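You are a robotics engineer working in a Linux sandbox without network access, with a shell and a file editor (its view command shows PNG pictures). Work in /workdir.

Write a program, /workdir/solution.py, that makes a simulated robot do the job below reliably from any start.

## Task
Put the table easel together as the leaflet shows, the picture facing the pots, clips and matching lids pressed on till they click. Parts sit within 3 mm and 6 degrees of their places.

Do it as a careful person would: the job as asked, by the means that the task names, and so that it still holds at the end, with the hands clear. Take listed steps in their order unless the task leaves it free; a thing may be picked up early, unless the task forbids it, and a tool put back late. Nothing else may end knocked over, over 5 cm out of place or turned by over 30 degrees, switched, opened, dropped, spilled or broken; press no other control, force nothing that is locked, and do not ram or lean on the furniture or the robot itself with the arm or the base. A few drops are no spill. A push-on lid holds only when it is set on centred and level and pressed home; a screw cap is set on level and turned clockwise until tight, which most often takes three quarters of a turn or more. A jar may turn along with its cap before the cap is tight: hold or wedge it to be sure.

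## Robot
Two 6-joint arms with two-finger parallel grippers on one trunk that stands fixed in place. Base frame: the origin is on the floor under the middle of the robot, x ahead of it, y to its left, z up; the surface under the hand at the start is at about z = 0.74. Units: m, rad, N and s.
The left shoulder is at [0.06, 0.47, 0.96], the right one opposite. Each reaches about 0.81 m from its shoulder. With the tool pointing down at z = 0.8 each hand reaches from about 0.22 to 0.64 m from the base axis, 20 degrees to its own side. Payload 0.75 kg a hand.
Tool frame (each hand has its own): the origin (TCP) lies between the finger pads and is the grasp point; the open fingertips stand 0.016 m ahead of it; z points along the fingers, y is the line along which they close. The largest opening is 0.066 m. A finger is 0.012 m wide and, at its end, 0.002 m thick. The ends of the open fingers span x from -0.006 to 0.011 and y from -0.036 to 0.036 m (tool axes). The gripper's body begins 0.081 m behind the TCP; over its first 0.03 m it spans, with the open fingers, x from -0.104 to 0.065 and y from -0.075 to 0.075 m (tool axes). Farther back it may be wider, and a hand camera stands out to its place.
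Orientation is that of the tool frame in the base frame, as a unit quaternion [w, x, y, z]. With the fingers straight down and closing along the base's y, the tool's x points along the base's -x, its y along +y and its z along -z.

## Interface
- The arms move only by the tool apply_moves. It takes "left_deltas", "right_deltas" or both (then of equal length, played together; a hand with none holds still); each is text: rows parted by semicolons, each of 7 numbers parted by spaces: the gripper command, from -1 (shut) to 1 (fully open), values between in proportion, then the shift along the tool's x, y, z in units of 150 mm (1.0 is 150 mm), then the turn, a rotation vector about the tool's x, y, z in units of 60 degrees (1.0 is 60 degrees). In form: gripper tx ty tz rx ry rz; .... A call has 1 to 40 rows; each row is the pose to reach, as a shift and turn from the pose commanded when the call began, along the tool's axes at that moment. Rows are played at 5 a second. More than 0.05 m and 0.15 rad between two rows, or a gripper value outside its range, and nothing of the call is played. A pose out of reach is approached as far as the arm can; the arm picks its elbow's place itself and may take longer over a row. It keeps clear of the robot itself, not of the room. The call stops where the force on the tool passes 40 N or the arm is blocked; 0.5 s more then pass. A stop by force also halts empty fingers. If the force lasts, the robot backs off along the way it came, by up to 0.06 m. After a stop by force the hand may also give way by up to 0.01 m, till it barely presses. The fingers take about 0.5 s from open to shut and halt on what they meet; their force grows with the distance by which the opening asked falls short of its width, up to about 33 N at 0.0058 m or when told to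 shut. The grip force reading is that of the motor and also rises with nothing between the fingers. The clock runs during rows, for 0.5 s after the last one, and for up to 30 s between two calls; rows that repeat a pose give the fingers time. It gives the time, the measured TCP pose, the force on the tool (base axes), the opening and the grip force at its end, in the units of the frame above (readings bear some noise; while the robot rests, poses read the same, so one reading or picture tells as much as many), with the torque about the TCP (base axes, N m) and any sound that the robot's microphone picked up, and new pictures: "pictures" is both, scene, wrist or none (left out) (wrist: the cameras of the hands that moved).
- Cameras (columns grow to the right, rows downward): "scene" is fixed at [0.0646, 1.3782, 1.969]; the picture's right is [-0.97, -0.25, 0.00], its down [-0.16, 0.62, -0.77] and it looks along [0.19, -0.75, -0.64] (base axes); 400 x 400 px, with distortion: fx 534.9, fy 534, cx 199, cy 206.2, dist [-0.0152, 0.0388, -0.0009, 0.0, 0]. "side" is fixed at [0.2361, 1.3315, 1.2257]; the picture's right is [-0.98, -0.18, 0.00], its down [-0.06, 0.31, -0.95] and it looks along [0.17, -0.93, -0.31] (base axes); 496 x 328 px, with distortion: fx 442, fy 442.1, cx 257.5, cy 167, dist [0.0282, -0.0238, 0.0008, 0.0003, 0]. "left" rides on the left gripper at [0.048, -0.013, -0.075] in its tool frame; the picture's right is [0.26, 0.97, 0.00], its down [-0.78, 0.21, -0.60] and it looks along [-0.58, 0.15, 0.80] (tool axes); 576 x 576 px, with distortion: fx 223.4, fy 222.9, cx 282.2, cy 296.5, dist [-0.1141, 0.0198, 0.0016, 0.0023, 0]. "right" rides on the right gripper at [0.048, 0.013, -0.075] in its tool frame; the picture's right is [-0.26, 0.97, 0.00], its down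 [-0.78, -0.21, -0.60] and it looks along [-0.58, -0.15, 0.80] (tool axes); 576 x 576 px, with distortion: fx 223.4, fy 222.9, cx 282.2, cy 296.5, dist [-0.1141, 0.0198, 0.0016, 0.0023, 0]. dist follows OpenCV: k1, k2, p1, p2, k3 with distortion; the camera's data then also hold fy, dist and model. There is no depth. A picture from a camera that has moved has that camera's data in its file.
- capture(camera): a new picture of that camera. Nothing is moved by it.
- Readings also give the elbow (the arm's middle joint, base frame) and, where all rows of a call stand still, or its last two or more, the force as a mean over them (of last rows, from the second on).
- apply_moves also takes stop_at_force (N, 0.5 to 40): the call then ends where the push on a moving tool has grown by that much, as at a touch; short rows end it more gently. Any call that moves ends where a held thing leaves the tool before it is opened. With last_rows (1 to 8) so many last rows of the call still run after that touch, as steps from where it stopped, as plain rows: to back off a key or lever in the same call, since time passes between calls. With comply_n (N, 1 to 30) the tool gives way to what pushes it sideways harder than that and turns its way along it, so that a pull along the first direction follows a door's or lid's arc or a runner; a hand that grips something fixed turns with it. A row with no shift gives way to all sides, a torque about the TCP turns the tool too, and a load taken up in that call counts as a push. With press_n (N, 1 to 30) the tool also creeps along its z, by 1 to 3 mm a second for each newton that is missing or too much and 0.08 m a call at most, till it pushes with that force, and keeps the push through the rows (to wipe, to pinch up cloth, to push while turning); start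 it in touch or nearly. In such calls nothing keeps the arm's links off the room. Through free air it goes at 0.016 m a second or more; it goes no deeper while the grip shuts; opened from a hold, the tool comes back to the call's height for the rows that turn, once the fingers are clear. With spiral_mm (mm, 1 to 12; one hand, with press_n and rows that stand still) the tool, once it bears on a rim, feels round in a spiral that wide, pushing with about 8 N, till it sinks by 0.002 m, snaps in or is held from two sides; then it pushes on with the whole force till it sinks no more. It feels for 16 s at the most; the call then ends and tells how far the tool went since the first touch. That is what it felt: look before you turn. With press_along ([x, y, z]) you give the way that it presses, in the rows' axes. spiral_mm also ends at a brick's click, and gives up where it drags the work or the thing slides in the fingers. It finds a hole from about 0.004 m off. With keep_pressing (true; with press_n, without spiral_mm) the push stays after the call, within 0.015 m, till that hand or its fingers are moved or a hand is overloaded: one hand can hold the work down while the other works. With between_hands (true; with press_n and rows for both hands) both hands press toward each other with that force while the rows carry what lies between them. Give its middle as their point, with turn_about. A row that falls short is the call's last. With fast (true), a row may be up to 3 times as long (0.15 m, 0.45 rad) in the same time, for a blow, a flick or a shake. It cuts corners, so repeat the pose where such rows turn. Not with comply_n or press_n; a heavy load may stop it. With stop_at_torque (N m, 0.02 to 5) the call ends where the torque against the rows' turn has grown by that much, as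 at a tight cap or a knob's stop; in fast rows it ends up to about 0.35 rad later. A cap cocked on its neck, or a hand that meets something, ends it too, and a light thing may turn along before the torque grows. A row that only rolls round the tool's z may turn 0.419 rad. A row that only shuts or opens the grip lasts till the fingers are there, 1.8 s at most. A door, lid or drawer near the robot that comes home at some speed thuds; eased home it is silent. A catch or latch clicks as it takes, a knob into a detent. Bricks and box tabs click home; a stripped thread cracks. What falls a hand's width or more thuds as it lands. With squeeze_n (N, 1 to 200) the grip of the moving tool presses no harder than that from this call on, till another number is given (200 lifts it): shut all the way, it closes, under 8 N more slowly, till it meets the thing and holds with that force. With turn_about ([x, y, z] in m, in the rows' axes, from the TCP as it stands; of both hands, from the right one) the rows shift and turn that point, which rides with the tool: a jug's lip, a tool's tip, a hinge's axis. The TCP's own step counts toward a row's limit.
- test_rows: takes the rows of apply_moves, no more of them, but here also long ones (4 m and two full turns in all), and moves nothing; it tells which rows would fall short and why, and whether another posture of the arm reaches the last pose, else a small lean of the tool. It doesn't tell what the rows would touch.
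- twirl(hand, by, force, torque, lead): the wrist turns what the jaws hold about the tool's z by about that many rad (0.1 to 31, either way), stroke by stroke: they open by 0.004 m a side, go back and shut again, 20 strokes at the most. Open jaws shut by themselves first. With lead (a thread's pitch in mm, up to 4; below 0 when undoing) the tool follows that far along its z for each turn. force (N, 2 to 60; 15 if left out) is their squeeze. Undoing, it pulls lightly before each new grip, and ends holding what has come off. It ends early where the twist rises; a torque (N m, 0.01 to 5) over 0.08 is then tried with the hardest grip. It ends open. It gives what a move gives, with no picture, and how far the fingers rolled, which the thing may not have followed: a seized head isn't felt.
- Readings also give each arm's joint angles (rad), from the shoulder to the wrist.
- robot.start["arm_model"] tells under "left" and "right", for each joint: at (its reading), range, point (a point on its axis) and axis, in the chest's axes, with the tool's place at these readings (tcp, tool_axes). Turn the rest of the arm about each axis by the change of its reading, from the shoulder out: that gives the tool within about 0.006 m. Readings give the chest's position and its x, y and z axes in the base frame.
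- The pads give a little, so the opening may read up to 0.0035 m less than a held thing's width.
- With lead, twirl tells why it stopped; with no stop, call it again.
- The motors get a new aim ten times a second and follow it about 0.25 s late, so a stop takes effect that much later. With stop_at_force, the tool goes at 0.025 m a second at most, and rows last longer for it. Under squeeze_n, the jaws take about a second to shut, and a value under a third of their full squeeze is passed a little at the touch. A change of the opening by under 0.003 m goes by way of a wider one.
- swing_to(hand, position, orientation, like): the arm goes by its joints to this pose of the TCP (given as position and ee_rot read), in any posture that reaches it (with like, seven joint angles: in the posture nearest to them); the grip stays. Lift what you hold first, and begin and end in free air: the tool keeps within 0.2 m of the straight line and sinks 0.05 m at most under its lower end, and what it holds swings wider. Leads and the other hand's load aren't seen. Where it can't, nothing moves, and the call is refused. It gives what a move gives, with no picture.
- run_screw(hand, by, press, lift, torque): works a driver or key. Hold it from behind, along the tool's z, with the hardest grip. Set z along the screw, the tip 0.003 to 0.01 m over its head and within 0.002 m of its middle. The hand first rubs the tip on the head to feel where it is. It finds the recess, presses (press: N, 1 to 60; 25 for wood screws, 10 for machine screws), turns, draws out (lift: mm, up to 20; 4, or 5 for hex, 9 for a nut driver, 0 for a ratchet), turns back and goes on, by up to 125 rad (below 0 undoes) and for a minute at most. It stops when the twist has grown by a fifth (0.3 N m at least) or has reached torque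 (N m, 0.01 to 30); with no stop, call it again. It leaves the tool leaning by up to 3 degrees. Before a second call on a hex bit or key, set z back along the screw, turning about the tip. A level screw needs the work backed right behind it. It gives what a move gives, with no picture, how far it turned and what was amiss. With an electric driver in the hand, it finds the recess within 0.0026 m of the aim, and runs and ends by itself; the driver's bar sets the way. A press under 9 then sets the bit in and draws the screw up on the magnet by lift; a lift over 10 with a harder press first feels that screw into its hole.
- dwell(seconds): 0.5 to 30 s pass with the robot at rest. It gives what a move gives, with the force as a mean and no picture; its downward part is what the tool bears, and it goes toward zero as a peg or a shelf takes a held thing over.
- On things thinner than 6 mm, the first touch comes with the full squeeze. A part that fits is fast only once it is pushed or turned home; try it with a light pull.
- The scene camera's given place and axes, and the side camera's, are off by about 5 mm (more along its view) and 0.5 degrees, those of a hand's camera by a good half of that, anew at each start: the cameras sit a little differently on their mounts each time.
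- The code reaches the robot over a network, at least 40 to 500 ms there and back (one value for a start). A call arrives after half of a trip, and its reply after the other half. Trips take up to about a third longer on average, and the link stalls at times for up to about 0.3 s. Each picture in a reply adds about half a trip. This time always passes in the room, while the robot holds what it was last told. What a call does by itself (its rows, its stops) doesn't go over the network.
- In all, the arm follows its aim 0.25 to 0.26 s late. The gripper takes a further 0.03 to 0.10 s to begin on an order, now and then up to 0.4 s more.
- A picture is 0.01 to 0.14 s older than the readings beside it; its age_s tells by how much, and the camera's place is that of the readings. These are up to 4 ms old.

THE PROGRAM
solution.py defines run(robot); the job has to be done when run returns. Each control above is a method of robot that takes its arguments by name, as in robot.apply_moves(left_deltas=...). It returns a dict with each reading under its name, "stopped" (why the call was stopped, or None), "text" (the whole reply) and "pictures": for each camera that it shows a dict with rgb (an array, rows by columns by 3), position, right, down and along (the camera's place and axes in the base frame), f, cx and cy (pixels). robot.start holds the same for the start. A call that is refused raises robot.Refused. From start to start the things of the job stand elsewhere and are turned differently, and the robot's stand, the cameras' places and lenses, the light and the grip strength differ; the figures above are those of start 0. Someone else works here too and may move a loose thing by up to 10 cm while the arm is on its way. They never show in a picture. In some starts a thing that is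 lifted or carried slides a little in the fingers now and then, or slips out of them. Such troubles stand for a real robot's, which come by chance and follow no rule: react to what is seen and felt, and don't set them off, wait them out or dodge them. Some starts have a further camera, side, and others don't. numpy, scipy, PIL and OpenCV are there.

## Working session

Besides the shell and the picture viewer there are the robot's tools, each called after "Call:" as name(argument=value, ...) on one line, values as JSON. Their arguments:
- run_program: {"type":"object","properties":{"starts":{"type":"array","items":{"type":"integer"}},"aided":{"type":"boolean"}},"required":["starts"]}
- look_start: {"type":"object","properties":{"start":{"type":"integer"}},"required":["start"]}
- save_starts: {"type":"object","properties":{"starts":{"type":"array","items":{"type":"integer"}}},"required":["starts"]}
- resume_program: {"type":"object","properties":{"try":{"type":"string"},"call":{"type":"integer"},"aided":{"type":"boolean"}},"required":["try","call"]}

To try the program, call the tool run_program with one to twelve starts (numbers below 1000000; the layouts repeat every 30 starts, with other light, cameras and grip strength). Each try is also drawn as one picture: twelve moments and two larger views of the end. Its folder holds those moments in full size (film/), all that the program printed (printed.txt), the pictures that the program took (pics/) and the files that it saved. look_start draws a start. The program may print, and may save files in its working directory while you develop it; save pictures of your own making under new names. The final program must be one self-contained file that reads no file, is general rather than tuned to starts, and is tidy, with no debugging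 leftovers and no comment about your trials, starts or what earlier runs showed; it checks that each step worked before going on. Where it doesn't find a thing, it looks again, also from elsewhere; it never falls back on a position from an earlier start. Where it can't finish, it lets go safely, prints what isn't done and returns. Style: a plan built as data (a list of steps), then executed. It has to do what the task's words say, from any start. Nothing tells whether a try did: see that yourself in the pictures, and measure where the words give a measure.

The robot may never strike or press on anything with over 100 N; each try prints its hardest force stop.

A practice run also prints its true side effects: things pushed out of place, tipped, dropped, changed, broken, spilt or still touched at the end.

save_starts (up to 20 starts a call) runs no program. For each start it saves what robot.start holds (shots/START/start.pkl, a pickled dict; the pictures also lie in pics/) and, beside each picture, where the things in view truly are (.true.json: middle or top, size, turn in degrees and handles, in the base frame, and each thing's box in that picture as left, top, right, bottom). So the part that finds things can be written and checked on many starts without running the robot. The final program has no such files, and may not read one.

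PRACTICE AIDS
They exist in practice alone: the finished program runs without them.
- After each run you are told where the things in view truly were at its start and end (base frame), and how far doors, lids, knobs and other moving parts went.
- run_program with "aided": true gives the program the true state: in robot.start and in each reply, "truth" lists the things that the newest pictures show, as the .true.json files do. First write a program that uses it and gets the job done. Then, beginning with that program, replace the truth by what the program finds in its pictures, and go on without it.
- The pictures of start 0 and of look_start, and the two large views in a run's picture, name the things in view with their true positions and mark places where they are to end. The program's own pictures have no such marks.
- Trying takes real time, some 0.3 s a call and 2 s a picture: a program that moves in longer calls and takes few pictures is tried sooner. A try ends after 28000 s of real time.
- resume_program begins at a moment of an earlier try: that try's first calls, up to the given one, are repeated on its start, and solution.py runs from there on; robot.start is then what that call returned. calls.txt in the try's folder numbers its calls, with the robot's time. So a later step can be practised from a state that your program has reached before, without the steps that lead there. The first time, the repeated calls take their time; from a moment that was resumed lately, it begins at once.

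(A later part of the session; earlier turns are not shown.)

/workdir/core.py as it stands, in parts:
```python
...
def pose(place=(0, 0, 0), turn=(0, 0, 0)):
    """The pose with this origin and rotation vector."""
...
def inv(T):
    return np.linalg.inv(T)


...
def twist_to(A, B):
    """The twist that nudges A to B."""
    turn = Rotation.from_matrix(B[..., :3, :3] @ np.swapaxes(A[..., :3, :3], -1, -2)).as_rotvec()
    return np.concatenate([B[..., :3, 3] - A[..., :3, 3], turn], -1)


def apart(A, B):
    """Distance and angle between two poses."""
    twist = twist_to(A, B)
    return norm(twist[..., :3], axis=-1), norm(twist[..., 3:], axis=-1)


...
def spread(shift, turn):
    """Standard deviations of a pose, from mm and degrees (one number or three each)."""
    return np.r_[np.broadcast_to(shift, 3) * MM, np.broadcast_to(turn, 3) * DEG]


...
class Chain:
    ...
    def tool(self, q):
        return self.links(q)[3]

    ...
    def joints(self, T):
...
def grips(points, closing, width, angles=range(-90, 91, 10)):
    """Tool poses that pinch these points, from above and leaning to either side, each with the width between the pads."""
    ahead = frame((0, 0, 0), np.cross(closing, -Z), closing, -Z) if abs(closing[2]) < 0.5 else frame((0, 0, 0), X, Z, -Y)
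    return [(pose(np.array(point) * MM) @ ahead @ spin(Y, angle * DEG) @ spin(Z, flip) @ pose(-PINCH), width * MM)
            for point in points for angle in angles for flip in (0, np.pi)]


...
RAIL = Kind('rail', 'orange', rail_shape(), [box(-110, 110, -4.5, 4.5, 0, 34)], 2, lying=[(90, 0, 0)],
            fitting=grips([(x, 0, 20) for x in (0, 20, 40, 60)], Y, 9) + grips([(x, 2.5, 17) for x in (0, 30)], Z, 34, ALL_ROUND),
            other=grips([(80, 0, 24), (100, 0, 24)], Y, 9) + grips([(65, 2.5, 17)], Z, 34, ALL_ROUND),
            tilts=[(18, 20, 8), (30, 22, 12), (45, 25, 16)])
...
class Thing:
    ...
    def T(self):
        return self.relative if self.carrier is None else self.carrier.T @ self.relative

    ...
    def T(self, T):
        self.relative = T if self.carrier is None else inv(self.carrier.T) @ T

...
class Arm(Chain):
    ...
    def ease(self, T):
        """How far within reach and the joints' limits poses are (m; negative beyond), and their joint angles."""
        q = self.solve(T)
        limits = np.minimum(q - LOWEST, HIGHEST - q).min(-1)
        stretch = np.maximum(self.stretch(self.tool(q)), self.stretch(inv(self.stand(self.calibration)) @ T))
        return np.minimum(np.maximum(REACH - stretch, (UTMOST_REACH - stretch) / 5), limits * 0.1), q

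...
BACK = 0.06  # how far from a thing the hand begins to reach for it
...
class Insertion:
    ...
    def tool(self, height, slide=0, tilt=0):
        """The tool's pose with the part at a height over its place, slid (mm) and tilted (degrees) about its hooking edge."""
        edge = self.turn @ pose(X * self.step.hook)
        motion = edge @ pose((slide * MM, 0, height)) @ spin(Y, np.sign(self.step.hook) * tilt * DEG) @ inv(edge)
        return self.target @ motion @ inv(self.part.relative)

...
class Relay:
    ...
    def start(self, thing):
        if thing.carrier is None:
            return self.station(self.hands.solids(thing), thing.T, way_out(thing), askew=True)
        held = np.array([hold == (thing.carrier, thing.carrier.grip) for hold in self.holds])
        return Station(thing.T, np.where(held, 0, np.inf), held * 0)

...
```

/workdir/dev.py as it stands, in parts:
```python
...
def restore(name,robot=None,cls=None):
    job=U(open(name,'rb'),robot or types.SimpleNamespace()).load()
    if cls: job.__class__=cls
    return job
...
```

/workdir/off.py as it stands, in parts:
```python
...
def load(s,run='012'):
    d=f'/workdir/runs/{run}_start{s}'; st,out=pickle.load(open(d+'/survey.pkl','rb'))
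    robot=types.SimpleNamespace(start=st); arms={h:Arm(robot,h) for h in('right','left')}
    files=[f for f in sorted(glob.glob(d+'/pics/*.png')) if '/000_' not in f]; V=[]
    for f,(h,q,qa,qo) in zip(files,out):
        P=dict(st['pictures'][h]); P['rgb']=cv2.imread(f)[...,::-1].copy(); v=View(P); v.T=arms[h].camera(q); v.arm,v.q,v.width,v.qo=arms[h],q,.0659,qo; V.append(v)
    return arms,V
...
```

```bash
cd /workdir; cat src/k_relay.py src/l_job.py; cat build.py devrun.py ed.py
```

```text
# ---------------------------------------------------------------- choosing arm and grip

OUTLINE = np.array([(3, 0, 5, 10), (2, 0, -20, 24), (0, 0, -52, 36), (0, -48, -92, 32), (0, 48, -92, 32), (0, 0, -110, 42), (0, 0, -160, 42),
                    (50, 0, -93, 28), (-82, 0, -113, 32)]) * MM  # a few balls round the gripper


@dataclass(eq=False)
class Station:
    """A pose at which a thing is taken or left, with what each hold costs there and under which variant."""
    T: np.ndarray
    costs: np.ndarray
    variants: np.ndarray
    aloft: bool = False


class Relay:
    """Finds the cheapest chain of holds that brings a thing to a goal. A hold is an arm with one of the kind's grips.

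    From one hold to the next, the thing is set on the table or handed over in the air."""

    def __init__(self, hands, kind, whim=0):
        self.hands, self.kind = hands, kind
        self.holds = list(itertools.product(hands.arms, range(len(kind.grips))))
        pinches = apply(kind.grips, PINCH[None])[:, 0] - kind.shape.middle
        effort = 12 * norm(pinches[:, :2], axis=1) + 6 * pinches[:, 2] + 0.6 * kind.grips[:, 2, 2]
        self.efforts = 1 + np.tile(effort - effort.min(), 2) + whim * RANDOM.random(len(self.holds))

    def station(self, solids, T, rise, askew=False, aloft=False):
        merits = np.hstack([self.hands.holds(arm, self.kind, T, rise, solids, askew=askew) for arm in self.hands.arms])
        in_slot = self.kind is RAIL and T[2, 3] > TABLE + 0.008  # where tilting it would lever at the slot
        tilts = np.arccos(self.kind.variants[:len(merits), 2, 2].clip(-1, 1)) * (5 if in_slot else 1)
        costs = np.where(merits > 0, 1.5 * np.exp(-merits.clip(0) / 0.004) + 2 * np.exp(-merits.clip(0) / 0.0008), np.inf) + 5 * tilts[:, None]
        return Station(T, costs.min(0), costs.argmin(0), aloft)

    def start(self, thing):
        if thing.carrier is None:
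            return self.station(self.hands.solids(thing), thing.T, way_out(thing), askew=True)
        held = np.array([hold == (thing.carrier, thing.carrier.grip) for hold in self.holds])
        return Station(thing.T, np.where(held, 0, np.inf), held * 0)

    def on_table(self, thing, count, shun=()):
        """Stations at free places, drawn by chance."""
        poses = pose(RANDOM.uniform((0.22, -0.55, TABLE), (0.64, 0.55, TABLE), (1500, 3)), np.outer(RANDOM.uniform(0, 2 * np.pi, 1500), Z))
        points, solids = apply(poses, self.kind.skin), [*self.hands.solids(thing), *shun]
        room = clearance(points, 0, solids[1:], 0.045)
        merits = room - 0.06 * apart(poses, thing.T)[0] + 0.03 * RANDOM.random(len(poses))
        usable = np.flatnonzero((room > 0.015) & self.hands.on_table(points).all(1))
        return [self.station(solids, poses[k], way_out(thing)) for k in usable[np.argsort(-merits[usable])[:count]]]

    def in_air(self, thing, count):
        poses = pose(RANDOM.uniform((0.3, -0.1, 0.95), (0.5, 0.1, 1.15), (count, 3)), Rotation.random(count, RANDOM).as_rotvec())
        poses = poses @ pose(-self.kind.shape.middle)
        solids = self.hands.solids(thing)
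        return [self.station(solids, T, Z * 0, aloft=True) for T in poses[clearance(apply(poses, self.kind.skin), 0, solids) > 0.03]]

    def clash(self, first, second):
        """Which of these holds cannot be had at once: those of one arm, and those whose hands would meet."""
        count = len(self.kind.grips)
        centres = [apply(self.kind.grips[holds % count], OUTLINE[:, :3]) for holds in (first, second)]
        gaps = norm(centres[0][:, None, :, None] - centres[1][:, None], axis=-1) - OUTLINE[:, 3] - OUTLINE[:, 3:]
        return (gaps.min((2, 3)) < 0.025) | (first[:, None] // count == second // count)

    def chain(self, start, goals, stations):
        """The cost of the best chain, its first hold, and the station to which that leads with the hold that follows."""
        costs = np.array([goal.costs for goal in goals]) + self.efforts
        costs, sequels = costs.min(0), [(goals[k], None) for k in costs.argmin(0)]
        for _ in range(3):
            remaining = costs.copy()
            for station in stations:
                first, second = np.flatnonzero(station.costs < np.inf), np.flatnonzero(station.costs + remaining < np.inf)
                if len(second):
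                    onward = np.tile((station.costs + remaining)[second], (len(first), 1))
                    if station.aloft:
                        onward = np.where(self.clash(first, second), np.inf, onward + 1)
                    for hold, cost, then in zip(first, (station.costs + self.efforts)[first] + onward.min(1), second[onward.argmin(1)]):
                        if cost < costs[hold]:
                            costs[hold], sequels[hold] = cost, (station, then)
        hold = (start.costs + costs).argmin()
        return (start.costs + costs)[hold], hold, *sequels[hold]

    def plan(self, things, goals):
        """The first leg of the best way for one of the things to one of the goals."""
        starts, stations = [self.start(thing) for thing in things], [[] for _ in things]
        for patience in (3.5, 5, 6.5, 8, 10, np.inf):
            chains = [self.chain(start, goals, own) for start, own in zip(starts, stations)]
            best = np.argmin([cost - 3 * (start.T[2, 2] < 0.5) for start, (cost, *_) in zip(starts, chains)])
            cost, hold, station, then = chains[best]
            if cost < patience:
                return Leg(things[best], *self.holds[hold], starts[best].variants[hold], station.T @ self.kind.symmetries[station.variants[hold]],
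                           then is None, self.holds[then][1] if station.aloft else None)
            for thing, start, own in zip(things, starts, stations):
                if start.costs.min() < np.inf and min(goal.costs.min() for goal in goals) < np.inf:
                    own += self.on_table(thing, 12) if self.kind not in (SIDE, PICTURE) else []
                    own += self.in_air(thing, 20) if self.kind in (SIDE, PICTURE, RAIL) and patience > 4 else []
        raise Stuck(things[RANDOM.integers(len(things))])


class Stuck(Trouble):
    """As things stand, there is no way to move a thing."""

    def __init__(self, thing):
        super().__init__(f'no hand can bring the {thing.kind.name} there')
        self.thing = thing


@dataclass
class Leg:
    """One carry: the thing, the hold and variant by which it is taken, and the pose to which it is brought."""
    thing: Thing
    arm: Arm
    grip: int
    variant: int
    T: np.ndarray
    last: bool
    other_grip: int  # by which the other hand takes the thing over, if it does
# ---------------------------------------------------------------- the job

def between_poses(poses, count):
    """A smooth way along some poses."""
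    track = np.c_[poses[:, :2, 3], np.unwrap(yaw_of(poses))]
    fine = np.array([np.interp(np.linspace(0, len(poses) - 1, count), np.arange(len(poses)), column) for column in track.T]).T
    mirrored = np.vstack([2 * fine[0] - fine[:0:-1], fine, 2 * fine[-1] - fine[-2::-1]])
    x, y, yaw = gaussian_filter1d(mirrored, 0.7 * count / len(poses), axis=0)[count - 1:2 * count - 1].T
    return pose(np.c_[x, y, np.full(count, TABLE)], np.outer(yaw, Z))


class Job(Hands):
    """Carries the plan out."""

    def __init__(self, robot):
        super().__init__(robot)
        self.stubborn, self.setbacks = set(), 0

    def slide_base(self, way):
        """Pinches the base and slides it as far along a way as one grip allows."""
        riders = [thing for thing in self.things if thing.carrier is self.base]
        way, options = between_poses(way, 2 * len(way) - 1), []
        solids = [self.solids(self.base, *riders) + [solid for thing in riders for solid in thing.boxes(T @ thing.relative)] for T in way]
        for arm in [arm for arm in self.arms if not arm.load]:
            worst = np.minimum.accumulate([self.holds(arm, BASE, T, Z * 0, around)[0] for T, around in zip(way, solids)])
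            counts = (worst > 0.002).sum(0)
            worth = counts * np.where(BASE.fitting, 1, 0.4) + np.where(worst > 0.002, worst, 1).min(0) * 100 - 3 * BASE.grips[:, 2, 2]
            number = np.where(counts > 1, worth, -9).argmax()
            options.append((worth[number] * (counts[number] > 1), arm.side, arm, number, counts[number]))
        _, _, arm, number, count = max(options)
        if count < 2:
            raise Trouble('no hand can slide the base')
        print('  slide', arm.name, BASE.fitting[number], count, 'of', len(way))  # DEV
        self.park(self.other(arm))
        self.grasp(arm, self.base, number)
        arm.follow(arm.solve(way[1:count] @ inv(self.base.relative)))
        self.release(arm)
        self.base.T = level(self.base.T)
        if self.compare([self.look(arm)], sd=spread(8, 5))[self.base] < 0.6:
            raise Lost(self.base, 'is not where it was slid to')

    def place_base(self, steps):
        """Slides the base to where the arms can do the steps, first clearing its way."""
        for _ in range(10):
            sites = Sites(self, steps)
            way, obstacles = sites.best()
            print('  base', self.base.T[:2, 3].round(2), round(yaw_of(self.base.T) / DEG), '->', way[-1][:2, 3].round(2), round(yaw_of(way[-1]) / DEG), [t.kind.name for t in obstacles])  # DEV
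            for thing in obstacles:
                self.put_aside(thing, [solid for T in way for solid in self.base.boxes(T)] + sites.built(way[-1], len(steps)))
            if not set(obstacles) & self.stubborn:
                if len(way) == 1:
                    return
                self.slide_base(way)

    def put_aside(self, thing, shun):
        """Sets a thing down elsewhere, clear of some solids; if that can't be done, it counts as stubborn."""
        relay = Relay(self, thing.kind)
        try:
            for _ in range(3):
                leg = relay.plan([thing], relay.on_table(thing, 30, shun) or [relay.start(thing)])
                self.carry_out(leg)
                if leg.last:
                    return self.set_down(leg.arm, leg.T)
        except Stuck:
            self.stubborn.add(thing)

    def carry_out(self, leg):
        """Takes the thing and, unless this is the last leg, brings it to its station."""
        print('  leg', leg.thing.kind.name, leg.thing.T[:3, 3].round(2), leg.arm.name, (apply(leg.thing.kind.grips[leg.grip], PINCH[None])[0] / MM).round(), 'lean %.0f' % (np.arccos(-leg.thing.kind.grips[leg.grip][2, 2]) / DEG), 'variant', leg.variant, leg.T[:3, 3].round(2), leg.last, leg.other_grip)  # DEV
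        if not leg.arm.load:
            self.grasp(leg.arm, leg.thing, leg.grip, leg.variant)
            self.lift(leg.arm, way_out(leg.thing))
        if leg.other_grip is not None:
            self.hand_over(leg.arm, leg.T, leg.other_grip)
        elif not leg.last:
            self.set_down(leg.arm, leg.T)

    def fit(self, step):
        """Brings a part to its place, over as many legs as it takes."""
        for _ in range(5):
            relay, T = Relay(self, step.kind, 0.5 * self.setbacks), self.base.T @ step.give() @ step.entry
            loose = [thing for thing in self.all(step.kind) if thing.carrier is None]
            over_base = [thing for thing in loose if distances(np.r_[thing.middle[:2], TABLE], self.base.boxes()[0]) < 0.001]
            things = [arm.load for arm in self.arms if arm.load] or over_base or loose
            if not things:
                raise Lost(Thing(step.kind, T), 'is nowhere to be seen')
            goal = relay.station(self.solids(*things), T, way_in(step, T))
            goal.costs += np.where(np.tile(step.kind.fitting, 2), [3 * step.failed_holds.count(hold) for hold in relay.holds], np.inf)
            leg = relay.plan(things, [goal])
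            self.carry_out(leg)
            if leg.last:
                return Insertion(self, leg.arm, step, step.entry @ inv(T) @ leg.T).run()
        raise Trouble(f'the {step.name} does not get to its place')

    def verify(self, step):
        """Measures how a step's part has come to lie, if need be from elsewhere, and notes whether that is its place."""
        part, parts = step.part, [other.part for other in [*step.on, step]]
        for attempt in range(3):
            if attempt:
                self.peer(part.middle, part.kind.shape.radius / 2)
            views, fits = [self.look(arm) for arm in self.arms], []
            for part.relative in (step.home(), part.relative):
                fits.append((self.compare(views, parts)[part], len(fits), part.relative))
                if fits[-1][0] > 0.85:
                    break
            quality, _, part.relative = max(fits)
            print('    left', *[(other.error() / spread(1, 1)).round(1) for other in [*step.on, step]], [round(fit[0], 2) for fit in fits])  # DEV
            step.done = quality > 0.55 and (step.within(5, 10) if step.clicks else step.within(2.7, 5.8))
            if step.done:
                return
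        if quality < 0.55:
            raise Lost(step.undo(), 'is not in its place')

    def do(self, step):
        """Fits a part. If it is off its place it is fitted anew, but a small error is not chased for ever."""
        print(step.name)  # DEV
        if step.part is None:
            self.fit(step)
        self.verify(step)
        if not step.done and not (step.refits > 1 and step.within(5, 10)):
            step.refits += 1
            step.undo()
            raise Trouble(f'the {step.name} is not quite in its place')
        self.ck(step.name)  # DEV

    def recover(self, trouble, steps):
        """Gets the hands clear after something went wrong, and finds out again where things are if need be."""
        try:
            for arm in self.arms:
                self.check_grip(arm)
        except Lost as lost:
            print(lost)
            trouble = lost
        for arm in self.arms:
            self.back_off(arm)
        if isinstance(trouble, Lost):
            self.search(trouble.thing)
        elif isinstance(trouble, Stuck):
            self.make_room(trouble.thing, steps)
        elif self.setbacks % 3 == 1:
            self.take_stock(self.sweep())

    def make_room(self, thing, steps):
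        """By turns: takes a closer look at a thing that no hand can move, moves the easel, and clears its neighbour away."""
        neighbours = [other for other in self.all(RAIL, CLIP, *POTS.values(), *LIDS.values()) if other.carrier is None and other is not thing]
        gaps = [clearance(apply(thing.T, thing.kind.skin)[None], 0, other.boxes(), 0.08)[0] for other in neighbours]
        if self.setbacks % 3 == 0 and thing.carrier is None:
            self.search(thing)
        elif self.setbacks % 3 == 2 and thing.carrier is None and min(gaps, default=1) < 0.08:
            self.put_aside(neighbours[np.argmin(gaps)], [(pose(thing.middle), Z * 0.01, thing.kind.shape.radius + 0.08)])
        else:
            self.place_base(steps)

    def work(self, steps):
        """Does the steps in their order, each again and again until it has worked."""
        for task, subject in [(self.place_base, steps), *[(self.do, step) for step in steps]]:
            for self.setbacks in range(9):
                try:
                    task(subject)
                    break
                except (Trouble, self.robot.Refused) as trouble:
                    print(trouble)
                    self.ck('trouble')  # DEV
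                    try:
                        self.recover(trouble, steps)
                    except (Trouble, self.robot.Refused) as more:
                        print(more)
                    self.unknown = []
            else:
                return

    def let_go(self):
        """Sets down whatever is still held and takes the hands away."""
        for arm in self.arms:
            try:
                if arm.load:
                    relay = Relay(self, arm.load.kind)
                    leg = relay.plan([arm.load], relay.on_table(arm.load, 40))
                    self.set_down(arm, leg.T)
                self.park(arm)
            except (Trouble, self.robot.Refused) as trouble:
                print(trouble)


def run(robot):
    job = Job(robot)
    job.survey()
    steps = job.steps = leaflet_steps(job.wells)
    job.work(steps)
    job.let_go()
    print('not done:', [step.name for step in steps if not step.done])
import glob,sys
def source(skip=()): return ''.join(open(f).read() for f in sorted(glob.glob('/workdir/src/*.py')) if not any(s in f for s in skip))
if __name__=='__main__':
    open('/workdir/core.py','w').write(source())
    if len(sys.argv)>1: open('/workdir/solution.py','w').write(source().rstrip()+'\n')
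import sys; sys.path.insert(0,'/workdir')
from dev import *
def run(robot): main(robot)
def rep(f,a,b,n=1):
    p='/workdir/src/'+f+'.py' if '.' not in f else '/workdir/'+f; s=open(p).read()
    assert s.count(a)>=1,(f,a)
    assert n==0 or s.count(a)==n,(f,a,s.count(a))
    open(p,'w').write(s.replace(a,b))
def between(f,a,b,new):
    p='/workdir/src/'+f+'.py'; s=open(p).read(); i=s.index(a); k=s.index(b,i+1) if b else len(s)
    open(p,'w').write(s[:i]+new+s[k:])
```

```bash
cd /workdir; cat dev.py; ls runs | tail -12; ls runs/031_start10; grep -v '^#' runs/031_start10/log.txt | cut -c1-220 | tail -70
```

```text
"""development helpers: saving / restoring the program's state"""
import pickle,types,core,numpy as np
from core import *
KINDS={k.name:k for k in [BASE,SIDE,RAIL,PICTURE,CLIP,BLOCK,REST,LEAFLET,*POTS.values(),*LIDS.values()]}
class P(pickle.Pickler):
    def __init__(s,f,robot): super().__init__(f); s.robot=robot
    def persistent_id(s,o):
        if isinstance(o,Kind): return 'k'+o.name
        if o is s.robot: return 'robot'
class U(pickle.Unpickler):
    def __init__(s,f,robot): super().__init__(f); s.robot=robot
    def persistent_load(s,i): return s.robot if i=='robot' else KINDS[i[1:]]
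def save(job,name):
    with open(name,'wb') as f: P(f,job.robot).dump(job)
def restore(name,robot=None,cls=None):
    job=U(open(name,'rb'),robot or types.SimpleNamespace()).load()
    if cls: job.__class__=cls
    return job
def view_of(job,png,width=.0659,other_q=None):
    import json
    P=json.load(open(png[:-4]+'.json')); P['rgb']=cv2.imread(png)[...,::-1].copy(); arm=job.arms['left' in png.split('/')[-1]]; o=job.other(arm)
    v=View(P); v.arm=arm; v.q=arm.joints(arm.given_camera(P)@inv(arm.given_mount)); v.hands=[(arm,v.q,width),(o,o.q if other_q is None else other_q,o.width)]
    return arm.place(v)
def views_of(job,d):
    import glob
    return [view_of(job,f) for f in sorted(glob.glob(d+'/pics/*.png')) if '/000_' not in f]

class Log:
    """robot proxy: counts calls, keeps replies"""
    def __init__(s,robot,n=0): s.robot,s.n,s.start,s.Refused,s.rows=robot,n,robot.start,robot.Refused,[]
    def __getattr__(s,name):
        f=getattr(s.robot,name)
        def g(**k):
            r=f(**k); s.n+=1; s.last=r
            if name!='capture' and (r.get('stopped') or 'heard' in r['text'] or 'sound' in r['text']): print('   #%d'%s.n,name,'stopped:',r.get('stopped'),[l for l in r['text'].split('\n') if 'sound' in l or 'heard' in l])
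            return r
        return g
def fmt(t): return '[%5.1f %5.1f %5.1f |%5.1f %5.1f %5.1f]'%(*(t[:3]/MM),*(t[3:]/DEG))
def overlay(job,views,name,things=None,w=576):
    from off import draw
    ims=[]
    for v in views:
        im=np.ascontiguousarray(255*(v.rgb[...,::-1]/255.)**.8).astype(np.uint8); k=w/576; im=cv2.resize(im,None,fx=k,fy=k,interpolation=cv2.INTER_CUBIC)
        for t in things or job.things:
            for u in v.outline(t.kind.shape,t.T,job.blockers(t),4)[1]: cv2.circle(im,tuple(np.round(((u+.5)*k-.5)*4).astype(int)),3,(255,0,255),-1,cv2.LINE_AA,2)
        ims.append(im)
    cv2.imwrite(name,np.hstack(ims))
class Dev(Job):
    verbose=True
    def ck(s,label): save(s,'ck_%03d_%s.pkl'%(s.robot.n,label.replace(' ','_')))
    def compare(s,views,bearers=(),*a,**k):
        ts=[s.base,*bearers,*[a.load for a in s.arms if a.load]]; b={t:t.relative.copy() for t in ts}; tr={v.arm:v.arm.T for v in views}
        if s.verbose: save_views(s,views,'cmp_%03d.pkl'%s.robot.n)
        q=super().compare(views,bearers,*a,**k)
        if s.verbose: overlay(s,views,'o_%03d.jpg'%s.robot.n)
        if s.verbose>1:
            print('  #%d compare'%s.robot.n,*['%s%s'%(a.name[0],fmt(twist_to(T,a.T))) for a,T in tr.items()])
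            for t in ts: print('      %-10s q %.2f'%(t.kind.name,q[t]),fmt(twist_to(b[t],t.relative)))
        return q
    def confirm(s,thing,views,sd):
        T=thing.T; r=super().confirm(thing,views,sd)
        if s.verbose and len(views)==1:
            print('  #%d confirm'%s.robot.n,thing.kind.name,r,fmt(twist_to(T,thing.T))); overlay(s,views,'o_%03d.jpg'%s.robot.n)
        return r
def save_views(job,views,name):
    job._views=[(copy.copy(v),cv2.imencode('.png',v.rgb)[1]) for v in views]
    for v,_ in job._views: v.rgb=v.free=None
    save(job,name); del job._views
def load_views(name):
    job=restore(name,cls=Job); V=[]
    for v,png in job._views:
        v.rgb=cv2.imdecode(png,1); v.free=np.ones(v.rgb.shape[:2],np.uint8); V.append(v.arm.place(v))
    return job,V
def resume(path,robot,cls=None):
    import glob,os
    f=glob.glob('/workdir/runs/'+path+'*')[0]; job=restore(f,Log(robot,int(os.path.basename(f).split('_')[1])),cls or Dev)
    for a in job.arms:
        if not hasattr(a,'drift'): a.drift=np.zeros(6)
        a.clicks=0
    return job
def zoom(job,views,things,name='/workdir/v/a.png',w=560,pad=14,show=None):
    ims=[]
    for v in views:
        P=np.vstack([v.outline(t.kind.shape,t.T,job.blockers(t),3)[1] for t in things]+[np.zeros((0,2))])
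        if not len(P): continue
        lo=np.maximum(P.min(0)-pad,0).astype(int); s=int((P.max(0)+pad-lo).max()); k=w/s
        im=cv2.resize(np.ascontiguousarray(255*(v.rgb[lo[1]:lo[1]+s,lo[0]:lo[0]+s,::-1]/255.)**.7).astype(np.uint8),None,fx=k,fy=k,interpolation=cv2.INTER_CUBIC)
        for t in show or job.things:
            for u in v.outline(t.kind.shape,t.T,job.blockers(t),4)[1]: cv2.circle(im,tuple(np.round(((u-lo+.5)*k-.5)*4).astype(int)),4,(255,0,255),-1,cv2.LINE_AA,2)
        ims.append(im)
    from mont import mont
    mont(ims,name,min(len(ims),3))

def fresh_steps(job):
    old=job.steps; job.steps=leaflet_steps(job.wells)
    for a,b in zip(old,job.steps): b.part=a.part
    return job.steps

def main(robot,path=None):
    import traceback,time,contextlib,re
    with open('log.txt','w',buffering=1) as f, contextlib.redirect_stdout(f):
        job=resume(path,robot) if path else Dev(Log(robot))
        try:
            if not path:
                job.survey(); job.steps=leaflet_steps(job.wells); job.ck('survey')
            job.work([s for s in job.steps if not s.done])
            job.let_go()
            print('END not done:',[s.name for s in job.steps if not s.done],'cpu %.0f'%time.process_time())
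        except Exception:
            print('\n'.join('END '+l for l in traceback.format_exc().split('\n')[-5:])); job.ck('crash')
    last=None
    for l in open('log.txt'):
        if re.match('the |no |not |END|.*Refused|.*stopped: [^N]',l) and l!=last: print(l.rstrip()[:150]); last=l
030_start1
030_start25
030_start5
030_start9
031_start10
031_start16
031_start18
031_start2
031_start21
031_start23
031_start26
031_start7
calls.txt
ck_034_survey.pkl
ck_081_hover.pkl
ck_095_left_side.pkl
ck_106_hover.pkl
ck_120_right_side.pkl
ck_131_hover.pkl
ck_145_top_rail.pkl
ck_152_trouble.pkl
ck_170_trouble.pkl
ck_201_trouble.pkl
ck_208_trouble.pkl
ck_209_trouble.pkl
ck_210_trouble.pkl
ck_214_trouble.pkl
ck_233_trouble.pkl
ck_234_trouble.pkl
cmp_059.pkl
cmp_069.pkl
cmp_083.pkl
cmp_089.pkl
cmp_095.pkl
cmp_108.pkl
cmp_114.pkl
cmp_120.pkl
cmp_133.pkl
cmp_139.pkl
cmp_145.pkl
film
film.png
log.txt
o_036.jpg
o_038.jpg
o_049.jpg
o_051.jpg
o_053.jpg
o_059.jpg
o_061.jpg
o_063.jpg
o_069.jpg
o_071.jpg
o_073.jpg
o_083.jpg
o_089.jpg
o_095.jpg
o_097.jpg
o_099.jpg
o_108.jpg
o_114.jpg
o_120.jpg
o_122.jpg
o_124.jpg
o_133.jpg
o_139.jpg
o_145.jpg
o_147.jpg
o_149.jpg
o_164.jpg
o_166.jpg
o_181.jpg
o_183.jpg
o_191.jpg
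o_193.jpg
o_223.jpg
o_225.jpg
o_227.jpg
o_243.jpg
pics
printed.txt
solution.py
  #97 confirm side True [  0.1   0.4   0.2 |  0.1   0.1   0.1]
  #99 confirm side True [  0.0   0.0   0.2 | -0.0   0.0  -0.0]
    look   [[-0.0, -1.8, 19.7], [0.0, -1.8, 19.4]] [-0.3  0.3 -0.1] [2.2 1.9 3.1] [0.91 0.87]
    line   [[-6.2, -0.2, 24.3], [-6.2, -0.2, 24.0]] [-0.3  5.2 -0. ] [-17.4 -13.4   4.4] []
    close  [[-5.1, 0.6, 24.5], [-5.1, 0.6, 24.5]] [0.1 5.  0. ] [1.6 2.1 2.7] []
    close  [[-3.9, -0.9, 13.3], [-3.7, -0.9, 13.2]] [-0.1  4.7 -0.2] [-9.3 -6.5  6.6] []
    in     [[-0.1, -1.8, 2.4], [-0.1, -1.8, 2.1]] [-0.4  0.1  0. ] [ 17.2  14.1 -10.3] []
    look   [[-0.0, -0.2, 1.9], [-0.0, -0.2, 2.4]] [0.5 0.4 0. ] [ 17.2  14.1 -10.3] [0.92 0.83]
    down   [[0.1, 0.8, 0.3], [0.2, 0.8, 0.3]] [-0.   0.2 -0.1] [-14.4 -12.9   9.2] []
    ease   [[0.2, 1.0, 0.3], [0.1, 1.0, 0.3]] [0.  0.2 0. ] [ 0.8  1.2 -2. ] []
    left [ 0.2  0.4  0.1  0.2  0.1 -0.1] [np.float64(0.89)]
top rail
  leg rail [0.3  0.24 0.74] left [ 0.  0. 20.] lean 10 variant 0 [0.47 0.12 0.88] True None
  #122 confirm rail True [ -0.9  -2.9  -0.2 |  1.7   4.0  -0.2]
  #124 confirm rail True [ -0.3   0.0  -0.5 | -0.4   0.1  -0.1]
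    look   [[2.7, 0.2, 37.7], [2.6, 0.8, 36.4]] [0.4 0.4 0.2] [-13.5  13.5  -2.5] [0.93 0.86 0.88 0.92]
    line   [[0.3, 0.4, 34.1], [0.3, 0.6, 33.7]] [0.2 0.1 0.1] [ 17.  -15.9   0. ] []
    close  [[0.5, -0.3, 30.8], [0.5, -0.3, 31.8]] [-0.2 -0.3  0. ] [ 5.5 -6.  -1.1] []
    close  [[-0.2, 0.2, 25.5], [-0.2, 0.0, 24.5]] [ 0.1  0.3 -0.1] [-1.1 -0.1  2.6] []
    in     [[-0.1, 0.3, 11.7], [-0.1, 0.8, 11.1]] [0.1 0.2 0.2] [ 3.8 -3.3  5.1] []
    look   [[-0.8, 0.3, 10.9], [-0.8, 0.3, 10.7]] [-0.3  0.1  0. ] [ 3.8 -3.3  5.1] [0.92 0.87 0.88 0.92]
    down   [[-1.1, 1.1, 0.2], [-1.1, 1.8, -0.3]] [0.1 0.2 0.2] [-5.5  5.5  5. ] []
    ease   [[-0.0, 0.9, 0.2], [-0.0, 1.3, 0.0]] [0.1 0.  0.1] [-12.4  14.3   0.6] []
    left [ 0.2  0.5 -0.3  0.  -0.4 -0.2] [ 0.5  0.8  0.2  0.2 -0.3 -0.3] [-0.4  0.1  0.3  0.2 -0.2 -0.1] [np.float64(0.96)]
lower rail
  leg rail [0.61 0.54 0.74] left [ 0.  0. 20.] lean 10 variant 1 [0.44 0.06 0.76] True None
  #147 confirm rail True [ -0.9   1.7  -0.6 |  0.6   0.5  -0.2]
  #149 confirm rail True [ -0.3   0.4  -0.1 | -0.3  -0.2   0.0]
the rail has slipped out
   #153 apply_moves stopped: stopped in row 1 (left hand): the held thing left the tool; the commanded pose is now the measured one []
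lower rail
  leg rail [0.61 0.54 0.74] left [ 0.  0. 20.] lean 10 variant 1 [0.44 0.06 0.76] True None
  #164 confirm rail True [  0.8  -1.6   4.1 | -1.8   0.3   0.0]
  #166 confirm rail True [  3.5   4.1  -2.8 | -0.1   1.0  -0.1]
the rail is not between the fingers
lower rail
  leg rail [0.58 0.52 0.75] left [30.  3. 17.] lean 90 variant 0 [ 0.43 -0.09  1.  ] False 272
  #181 confirm rail True [ -0.4   0.7   0.4 | -0.7   0.2  -0.0]
  #183 confirm rail True [  0.1  -0.0   0.3 | -0.2   0.1  -0.0]
  #191 confirm rail True [  0.9  -0.5  -2.0 | -0.1  -0.0   0.2]
  #193 confirm rail True [  0.7  -0.4   1.3 |  0.1   0.2   0.1]
  leg rail [ 0.43 -0.1   0.99] right [80.  0. 24.] lean 30 variant 0 [0.35 0.09 1.01] False 51
the left arm finds no free way
lower rail
  leg rail [0.35 0.09 1.09] right [80.  0. 24.] lean 30 variant 0 [0.48 0.01 1.05] False 15
the left arm was held up: None
lower rail
  leg rail [0.48 0.01 1.04] right [80.  0. 24.] lean 30 variant 0 [ 0.4  -0.09  1.13] False 51
row 1 steps farther than a row can; nothing moved
row 1 steps farther than a row can; nothing moved
lower rail
  leg rail [0.48 0.01 1.04] right [80.  0. 24.] lean 30 variant 0 [ 0.42 -0.04  1.05] False 51
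row 1 steps farther than a row can; nothing moved
lower rail
  leg rail [0.48 0.01 1.12] right [80.  0. 24.] lean 30 variant 0 [ 0.4  -0.08  1.13] False 15
row 1 steps farther than a row can; nothing moved
lower rail
  leg rail [ 0.4  -0.08  1.22] right [80.  0. 24.] lean 30 variant 0 [ 0.28 -0.19  0.74] False None
  #223 confirm rail True [  3.1   2.7  -1.3 |  0.8   0.6   0.4]
  leg rail [ 0.28 -0.19  0.74] right [100.   0.  24.] lean 30 variant 0 [ 0.37 -0.08  1.04] False 53
  #225 confirm rail True [ -2.4   0.5   0.8 | -0.5   4.8   0.1]
  #227 confirm rail True [ -0.2   0.3  -0.3 |  0.6  -0.7  -0.2]
row 1 steps farther than a row can; nothing moved
row 1 steps farther than a row can; nothing moved
lower rail
  leg rail [ 0.37 -0.08  1.12] right [100.   0.  24.] lean 30 variant 0 [0.28 0.25 0.74] False None
row 1 steps farther than a row can; nothing moved
  #243 confirm rail True [ -0.1  -0.9  -0.4 | -2.8   3.7  -0.1]
row 1 steps farther than a row can; nothing moved
END not done: ['lower rail', 'picture', 'left clip', 'right clip', 'yellow pot', 'red pot', 'brown pot', 'yellow lid', 'red lid', 'brown lid'] cpu 163
```

```bash
cd /workdir; sed -n '146,156p;193,215p' runs/031_start10/calls.txt | cut -c1-330; for s in 2 23; do echo == $s; grep -n -B8 -A6 'slipped' runs/031_start$s/log.txt | cut -c1-200; done
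```

```text
146 305.6 s apply_moves
147 305.9 s capture
148 307.7 s apply_moves
149 308.1 s capture
150 309.8 s apply_moves
151 311.4 s apply_moves
152 313.1 s apply_moves
153 314.1 s apply_moves
154 316.6 s apply_moves
155 317.6 s swing_to
156 322.8 s apply_moves
193 414.9 s capture
194 416.7 s apply_moves
195 418.2 s apply_moves
196 419.8 s apply_moves
197 421.6 s apply_moves
198 432.3 s apply_moves
199 434.5 s apply_moves
200 434.9 s capture
201 436.5 s apply_moves
202 443.8 s apply_moves
203 446.2 s apply_moves
204 458.6 s apply_moves
205 458.9 s capture
206 462.4 s apply_moves
207 471.2 s apply_moves
208 473.2 s apply_moves
209 475.7 s apply_moves
210 484.0 s apply_moves
211 501.0 s apply_moves
212 511.9 s apply_moves
213 512.2 s capture
214 516.6 s apply_moves
215 521.4 s apply_moves
== 2
50-    ease   [[1.0, 0.4, -0.7], [1.4, 0.4, -0.4]] [ 0.3 -0.  -0.4] [ 9.8  3.  10.2] []
51-    left [ 0.4  0.1  0.4  0.2  0.1 -0.2] [np.float64(0.85), np.float64(0.85)]
52-top rail
53-  leg rail [0.54 0.16 0.74] left [ 0.  3. 17.] lean 90 variant 0 [0.45 0.03 0.88] True None
54-  #162 confirm rail True [ -0.5   0.1   0.4 |  0.2  -0.0  -0.0]
55-  #164 confirm rail True [ -0.2  -0.2  -0.1 |  0.0   0.1   0.0]
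56-   #169 apply_moves stopped: stopped in row 8 (left hand): the held thing left the tool; the commanded pose is now the measured one []
57-the left arm was held up: stopped in row 8 (left hand): the held thing left the tool; the commanded pose is now the measured one
58:the rail has slipped out
59-  #179 confirm clip True [  0.4   1.2   0.7 | -0.2  -0.1  -0.3]
60-top rail
61-  leg rail [0.52 0.18 0.75] left [ 0.  3. 17.] lean 90 variant 0 [0.45 0.03 0.88] True None
62-  #182 confirm rail True [ -2.4  -1.2   3.8 |  0.7  -0.2   0.2]
63-  #184 confirm rail True [ -0.0  -0.1   1.5 |  0.2  -0.1  -0.0]
64-    look   [[-5.5, 3.1, 35.7], [-5.5, 4.7, 34.7]] [-0.1  0.3  0.5] [ 3.1 -1.   2.7] [0.92 0.87 0.89 0.57]
== 23
36-    ease   [[0.5, 1.5, 0.8], [0.7, 1.5, 0.8]] [ 0.  -0.1 -0.3] [1.8 1.6 4.3] []
37-    left [ 0.3 -0.1  0.1  0.  -0.  -0.4] [np.float64(0.8), np.float64(0.79)]
38-top rail
39-  leg rail [0.25 0.46 0.74] left [ 0.  0. 20.] lean 10 variant 1 [0.41 0.12 0.88] True None
40-  #106 confirm rail True [  0.9   1.2   1.8 |  0.0  -1.0   0.0]
41-  #108 confirm rail True [  0.7  -0.3  -0.1 | -0.5  -1.8   0.0]
42-   #113 apply_moves stopped: stopped in row 7 (left hand): the held thing left the tool; the commanded pose is now the measured one []
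43-the left arm was held up: stopped in row 7 (left hand): the held thing left the tool; the commanded pose is now the measured one
44:the rail has slipped out
45-top rail
46-  leg rail [0.61 0.3  0.74] left [ 0.  0. 20.] lean 30 variant 1 [0.41 0.12 0.88] True None
47-  #125 confirm rail True [  3.3  -0.6  -0.3 | -0.1  -4.7  -0.0]
48-  #127 confirm rail True [  0.6  -0.5  -1.0 | -0.3   0.1  -0.1]
49-    look   [[-0.6, 1.1, 35.9], [-0.6, 0.1, 35.0]] [ 0.7  0.3 -0.3] [ 2.2 -2.8  5.9] [0.93 0.84 0.91 0.93]
50-    line   [[-0.2, 0.4, 35.4], [-0.2, 0.3, 34.9]] [ 0.   0.2 -0. ] [  7.9 -10.8   0.4] []
```

View /workdir/runs/031_start10/o_149.jpg

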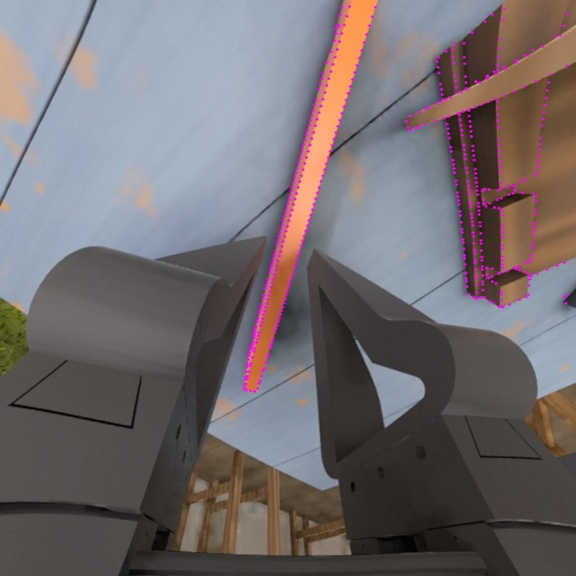

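```bash
cd /workdir; export OMP_NUM_THREADS=1 OPENBLAS_NUM_THREADS=1; cat > t12.py <<'E'
from dev import *
np.set_printoptions(precision=3,suppress=True,linewidth=160)
for n in (170,201,208,209,210,214,233,234):
    j=restore('runs/031_start10/ck_%03d_trouble.pkl'%n,cls=Job)
    for a in j.arms:
        print(n,a.name,a.q,a.joints(a.command),a.sure,a.load and a.load.kind.name,a.T[:3,3],np.round(apart(a.command,a.tool(a.joints(a.command))),4))
E
python3 t12.py; cat runs/031_start10/printed.txt | tail -20
```

```text
170 right [ 0.09  -0.327  1.897 -0.006  1.516  0.044] [ 0.084 -0.351  1.903 -0.013  1.513  0.049] True None [ 0.332 -0.449  1.066] [0. 0.]
170 left [-0.177  0.791  1.255  0.059  1.089  1.934] [-0.179  0.72   1.238  0.057  1.106  1.94 ] True None [0.583 0.552 0.795] [0. 0.]
201 right [ 1.375  0.443  1.245 -1.127  0.95   1.136] [ 1.38   0.43   1.257 -1.142  0.941  1.144] True rail [0.314 0.08  1.089] [0. 0.]
201 left [ 0.109 -0.324  1.934 -0.094  1.487  0.067] [ 0.117 -0.378  1.938 -0.109  1.486  0.086] True None [0.332 0.451 1.053] [0. 0.]
208 right [ 1.206  0.507  1.691 -1.875  1.301 -2.29 ] [ 1.203  0.502  1.688 -1.884  1.313 -2.299] True rail [ 0.414 -0.051  1.03 ] [0. 0.]
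208 left [ 0.883  0.12   2.069 -3.054  0.548 -1.794] [ 0.892  0.117  2.079  3.121  0.515 -1.831] True None [0.429 0.079 1.063] [0. 0.]
209 right [ 1.203  0.511  1.693 -1.877  1.3   -2.289] [ 1.206  0.484  1.684 -1.881  1.302 -2.289] True rail [ 0.415 -0.052  1.028] [0. 0.]
209 left [ 0.883  0.12   2.069 -3.054  0.548 -1.794] [ 0.892  0.117  2.079  3.121  0.515 -1.831] True None [0.429 0.079 1.063] [0. 0.]
210 right [ 1.203  0.509  1.693 -1.878  1.298 -2.288] [ 1.203  0.488  1.686 -1.883  1.301 -2.288] True rail [ 0.415 -0.052  1.029] [0. 0.]
210 left [ 0.883  0.12   2.069 -3.054  0.548 -1.794] [ 0.892  0.117  2.079  3.121  0.515 -1.831] True None [0.429 0.079 1.063] [0. 0.]
214 right [ 1.369  0.048  1.964 -1.862  1.438  2.691] [ 1.371  0.014  1.966 -1.873  1.442  2.699] True rail [ 0.323 -0.121  1.168] [0. 0.]
214 left [ 0.883  0.12   2.069 -3.054  0.548 -1.794] [ 0.892  0.117  2.079  3.121  0.515 -1.831] True None [0.429 0.079 1.063] [0. 0.]
233 right [ 1.066 -0.16   1.773 -0.675  1.065  2.305] [ 1.072 -0.191  1.758 -0.691  1.068  2.312] True rail [ 0.348 -0.169  1.116] [0. 0.]
233 left [ 0.883  0.12   2.069 -3.054  0.548 -1.794] [ 0.892  0.117  2.079  3.121  0.515 -1.831] True None [0.429 0.079 1.063] [0. 0.]
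234 right [ 1.068 -0.13   1.477 -0.605  1.285  2.128] [ 1.066 -0.136  1.463 -0.603  1.286  2.125] True rail [ 0.348 -0.168  1.194] [0. 0.]
234 left [ 0.883  0.12   2.069 -3.054  0.548 -1.794] [ 0.892  0.117  2.079  3.121  0.515 -1.831] True None [0.429 0.079 1.063] [0. 0.]
the rail has slipped out
   #153 apply_moves stopped: stopped in row 1 (left hand): the held thing left the tool; the commanded pose is now the measured one []
the rail is not between the fingers
the left arm finds no free way
the left arm was held up: None
END not done: ['lower rail', 'picture', 'left clip', 'right clip', 'yellow pot', 'red pot', 'brown pot', 'yellow lid', 'red lid', 'brown lid'] cpu 163
```

View /workdir/runs/031_start10/film.png

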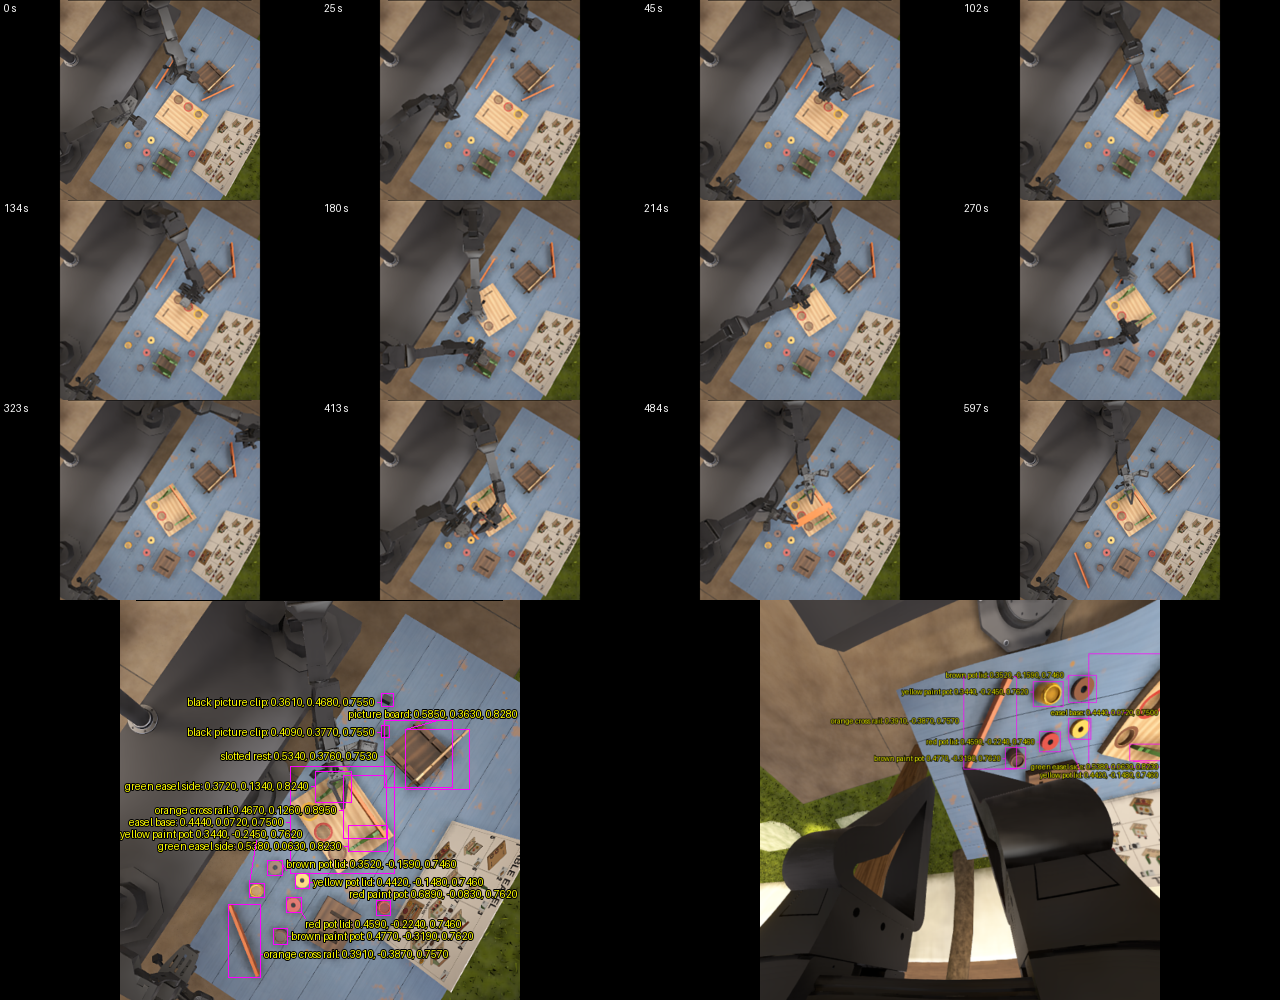

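```bash
cd /workdir; export OMP_NUM_THREADS=1 OPENBLAS_NUM_THREADS=1; cat > t12.py <<'E'
from dev import *
np.set_printoptions(precision=3,suppress=True,linewidth=160)
j=restore('runs/031_start10/ck_208_trouble.pkl',cls=Job)
r,l=j.arms; t=r.load
for b in (BACK,BACK/2,0):
    print(l.ease(t.T@RAIL.grips[15]@pose(-Z*b)))
print(twist_to(RAIL.grips[r.grip],inv(t.relative))/spread(1,1))
j=restore('runs/031_start10/ck_201_trouble.pkl',cls=Job)
r,l=j.arms; t=r.load
for b in (BACK,BACK/2,0):
    print(l.ease(t.T@RAIL.grips[51]@pose(-Z*b)))
print(twist_to(RAIL.grips[r.grip],inv(t.relative))/spread(1,1))
import pickle
s=pickle.load(open('shots/0/start.pkl','rb'))
for k in s['arm_model']['left']['joints'] if 'joints' in s['arm_model']['left'] else [s['arm_model']['left']]: print(k)
E
python3 t12.py
```

```text
(np.float64(-0.08585292798754654), array([ 0.889,  0.118,  2.077, -3.159,  0.518, -1.828]))
(np.float64(-0.0861455381548427), array([ 0.886,  0.207,  1.963, -3.161,  0.494, -1.826]))
(np.float64(-0.0862434346455132), array([ 0.883,  0.295,  1.842, -3.162,  0.461, -1.827]))
[-3.034  0.398 -1.86  -0.545  0.958  0.104]
(np.float64(-0.020023562423614916), array([ 1.41 ,  1.127,  1.038, -2.   ,  2.28 , -1.044]))
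(np.float64(-0.017709939584356207), array([ 1.37 ,  1.047,  1.143, -1.994,  2.257, -0.998]))
(np.float64(-0.014946177559210972), array([ 1.328,  0.975,  1.23 , -1.999,  2.229, -0.967]))
[-3.084  0.241 -1.87  -0.203  0.287  0.324]
{'at': [0.53791, 0.21206, 0.0, 1.54497, 0.0, 1.39714, 0.53582], 'range': [[-3.05433, 3.05433], [-1.81514, 1.22173], [0.0, 0.0], [0.03491, 3.10669], [-3.05433, 3.05433], [-1.8326, 2.19911], [-3.05433, 3.05433]], 'point': [[0.06, 0.47, -0.048], [0.06, 0.47, 0.0], [0.06, 0.47, 0.0], [0.1642, 0.4078, 0.2807], [0.333, 0.3071, 0.2437], [0.4174, 0.2568, 0.2252], [0.4163, 0.2574, 0.1204]], 'axis': [[0.0, 0.0, -1.0], [0.5124, 0.8588, 0.0], [0.0, 0.0, 0.0], [0.5124, 0.8588, 0.0], [-0.8439, 0.5035, 0.1852], [0.5124, 0.8588, 0.0], [0.0109, -0.0065, 0.9999]], 'slides': [False, False, False, False, False, False, False], 'tcp': [0.4153, 0.258, 0.0254], 'tool_axes': [[-0.9999, 0.0014, 0.0101], [0.0014, 1.0, 0.0065], [-0.0101, 0.0065, -0.9999]]}
```

```bash
cd /workdir; python3 - <<'E'
import cv2,numpy as np
ims=[cv2.imread('runs/031_start10/o_%d.jpg'%n) for n in (164,166,181)]
cv2.imwrite('v/a.png',np.hstack(ims))
E
ls runs/031_start10/pics | sed -n '45,62p' | tr '\n' ' '; ls runs/031_start10/film
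```

```text
055_left.json 055_left.png 062_left.json 062_left.png 065_left.json 065_left.png 067_left.json 067_left.png 074_left.json 074_left.png 077_left.json 077_left.png 079_left.json 079_left.png 086_left.json 086_left.png 089_right.json 089_right.png 00_0s.png
01_25s.png
02_45s.png
03_102s.png
04_134s.png
05_180s.png
06_214s.png
07_270s.png
08_323s.png
09_413s.png
10_484s.png
11_597s.png
```

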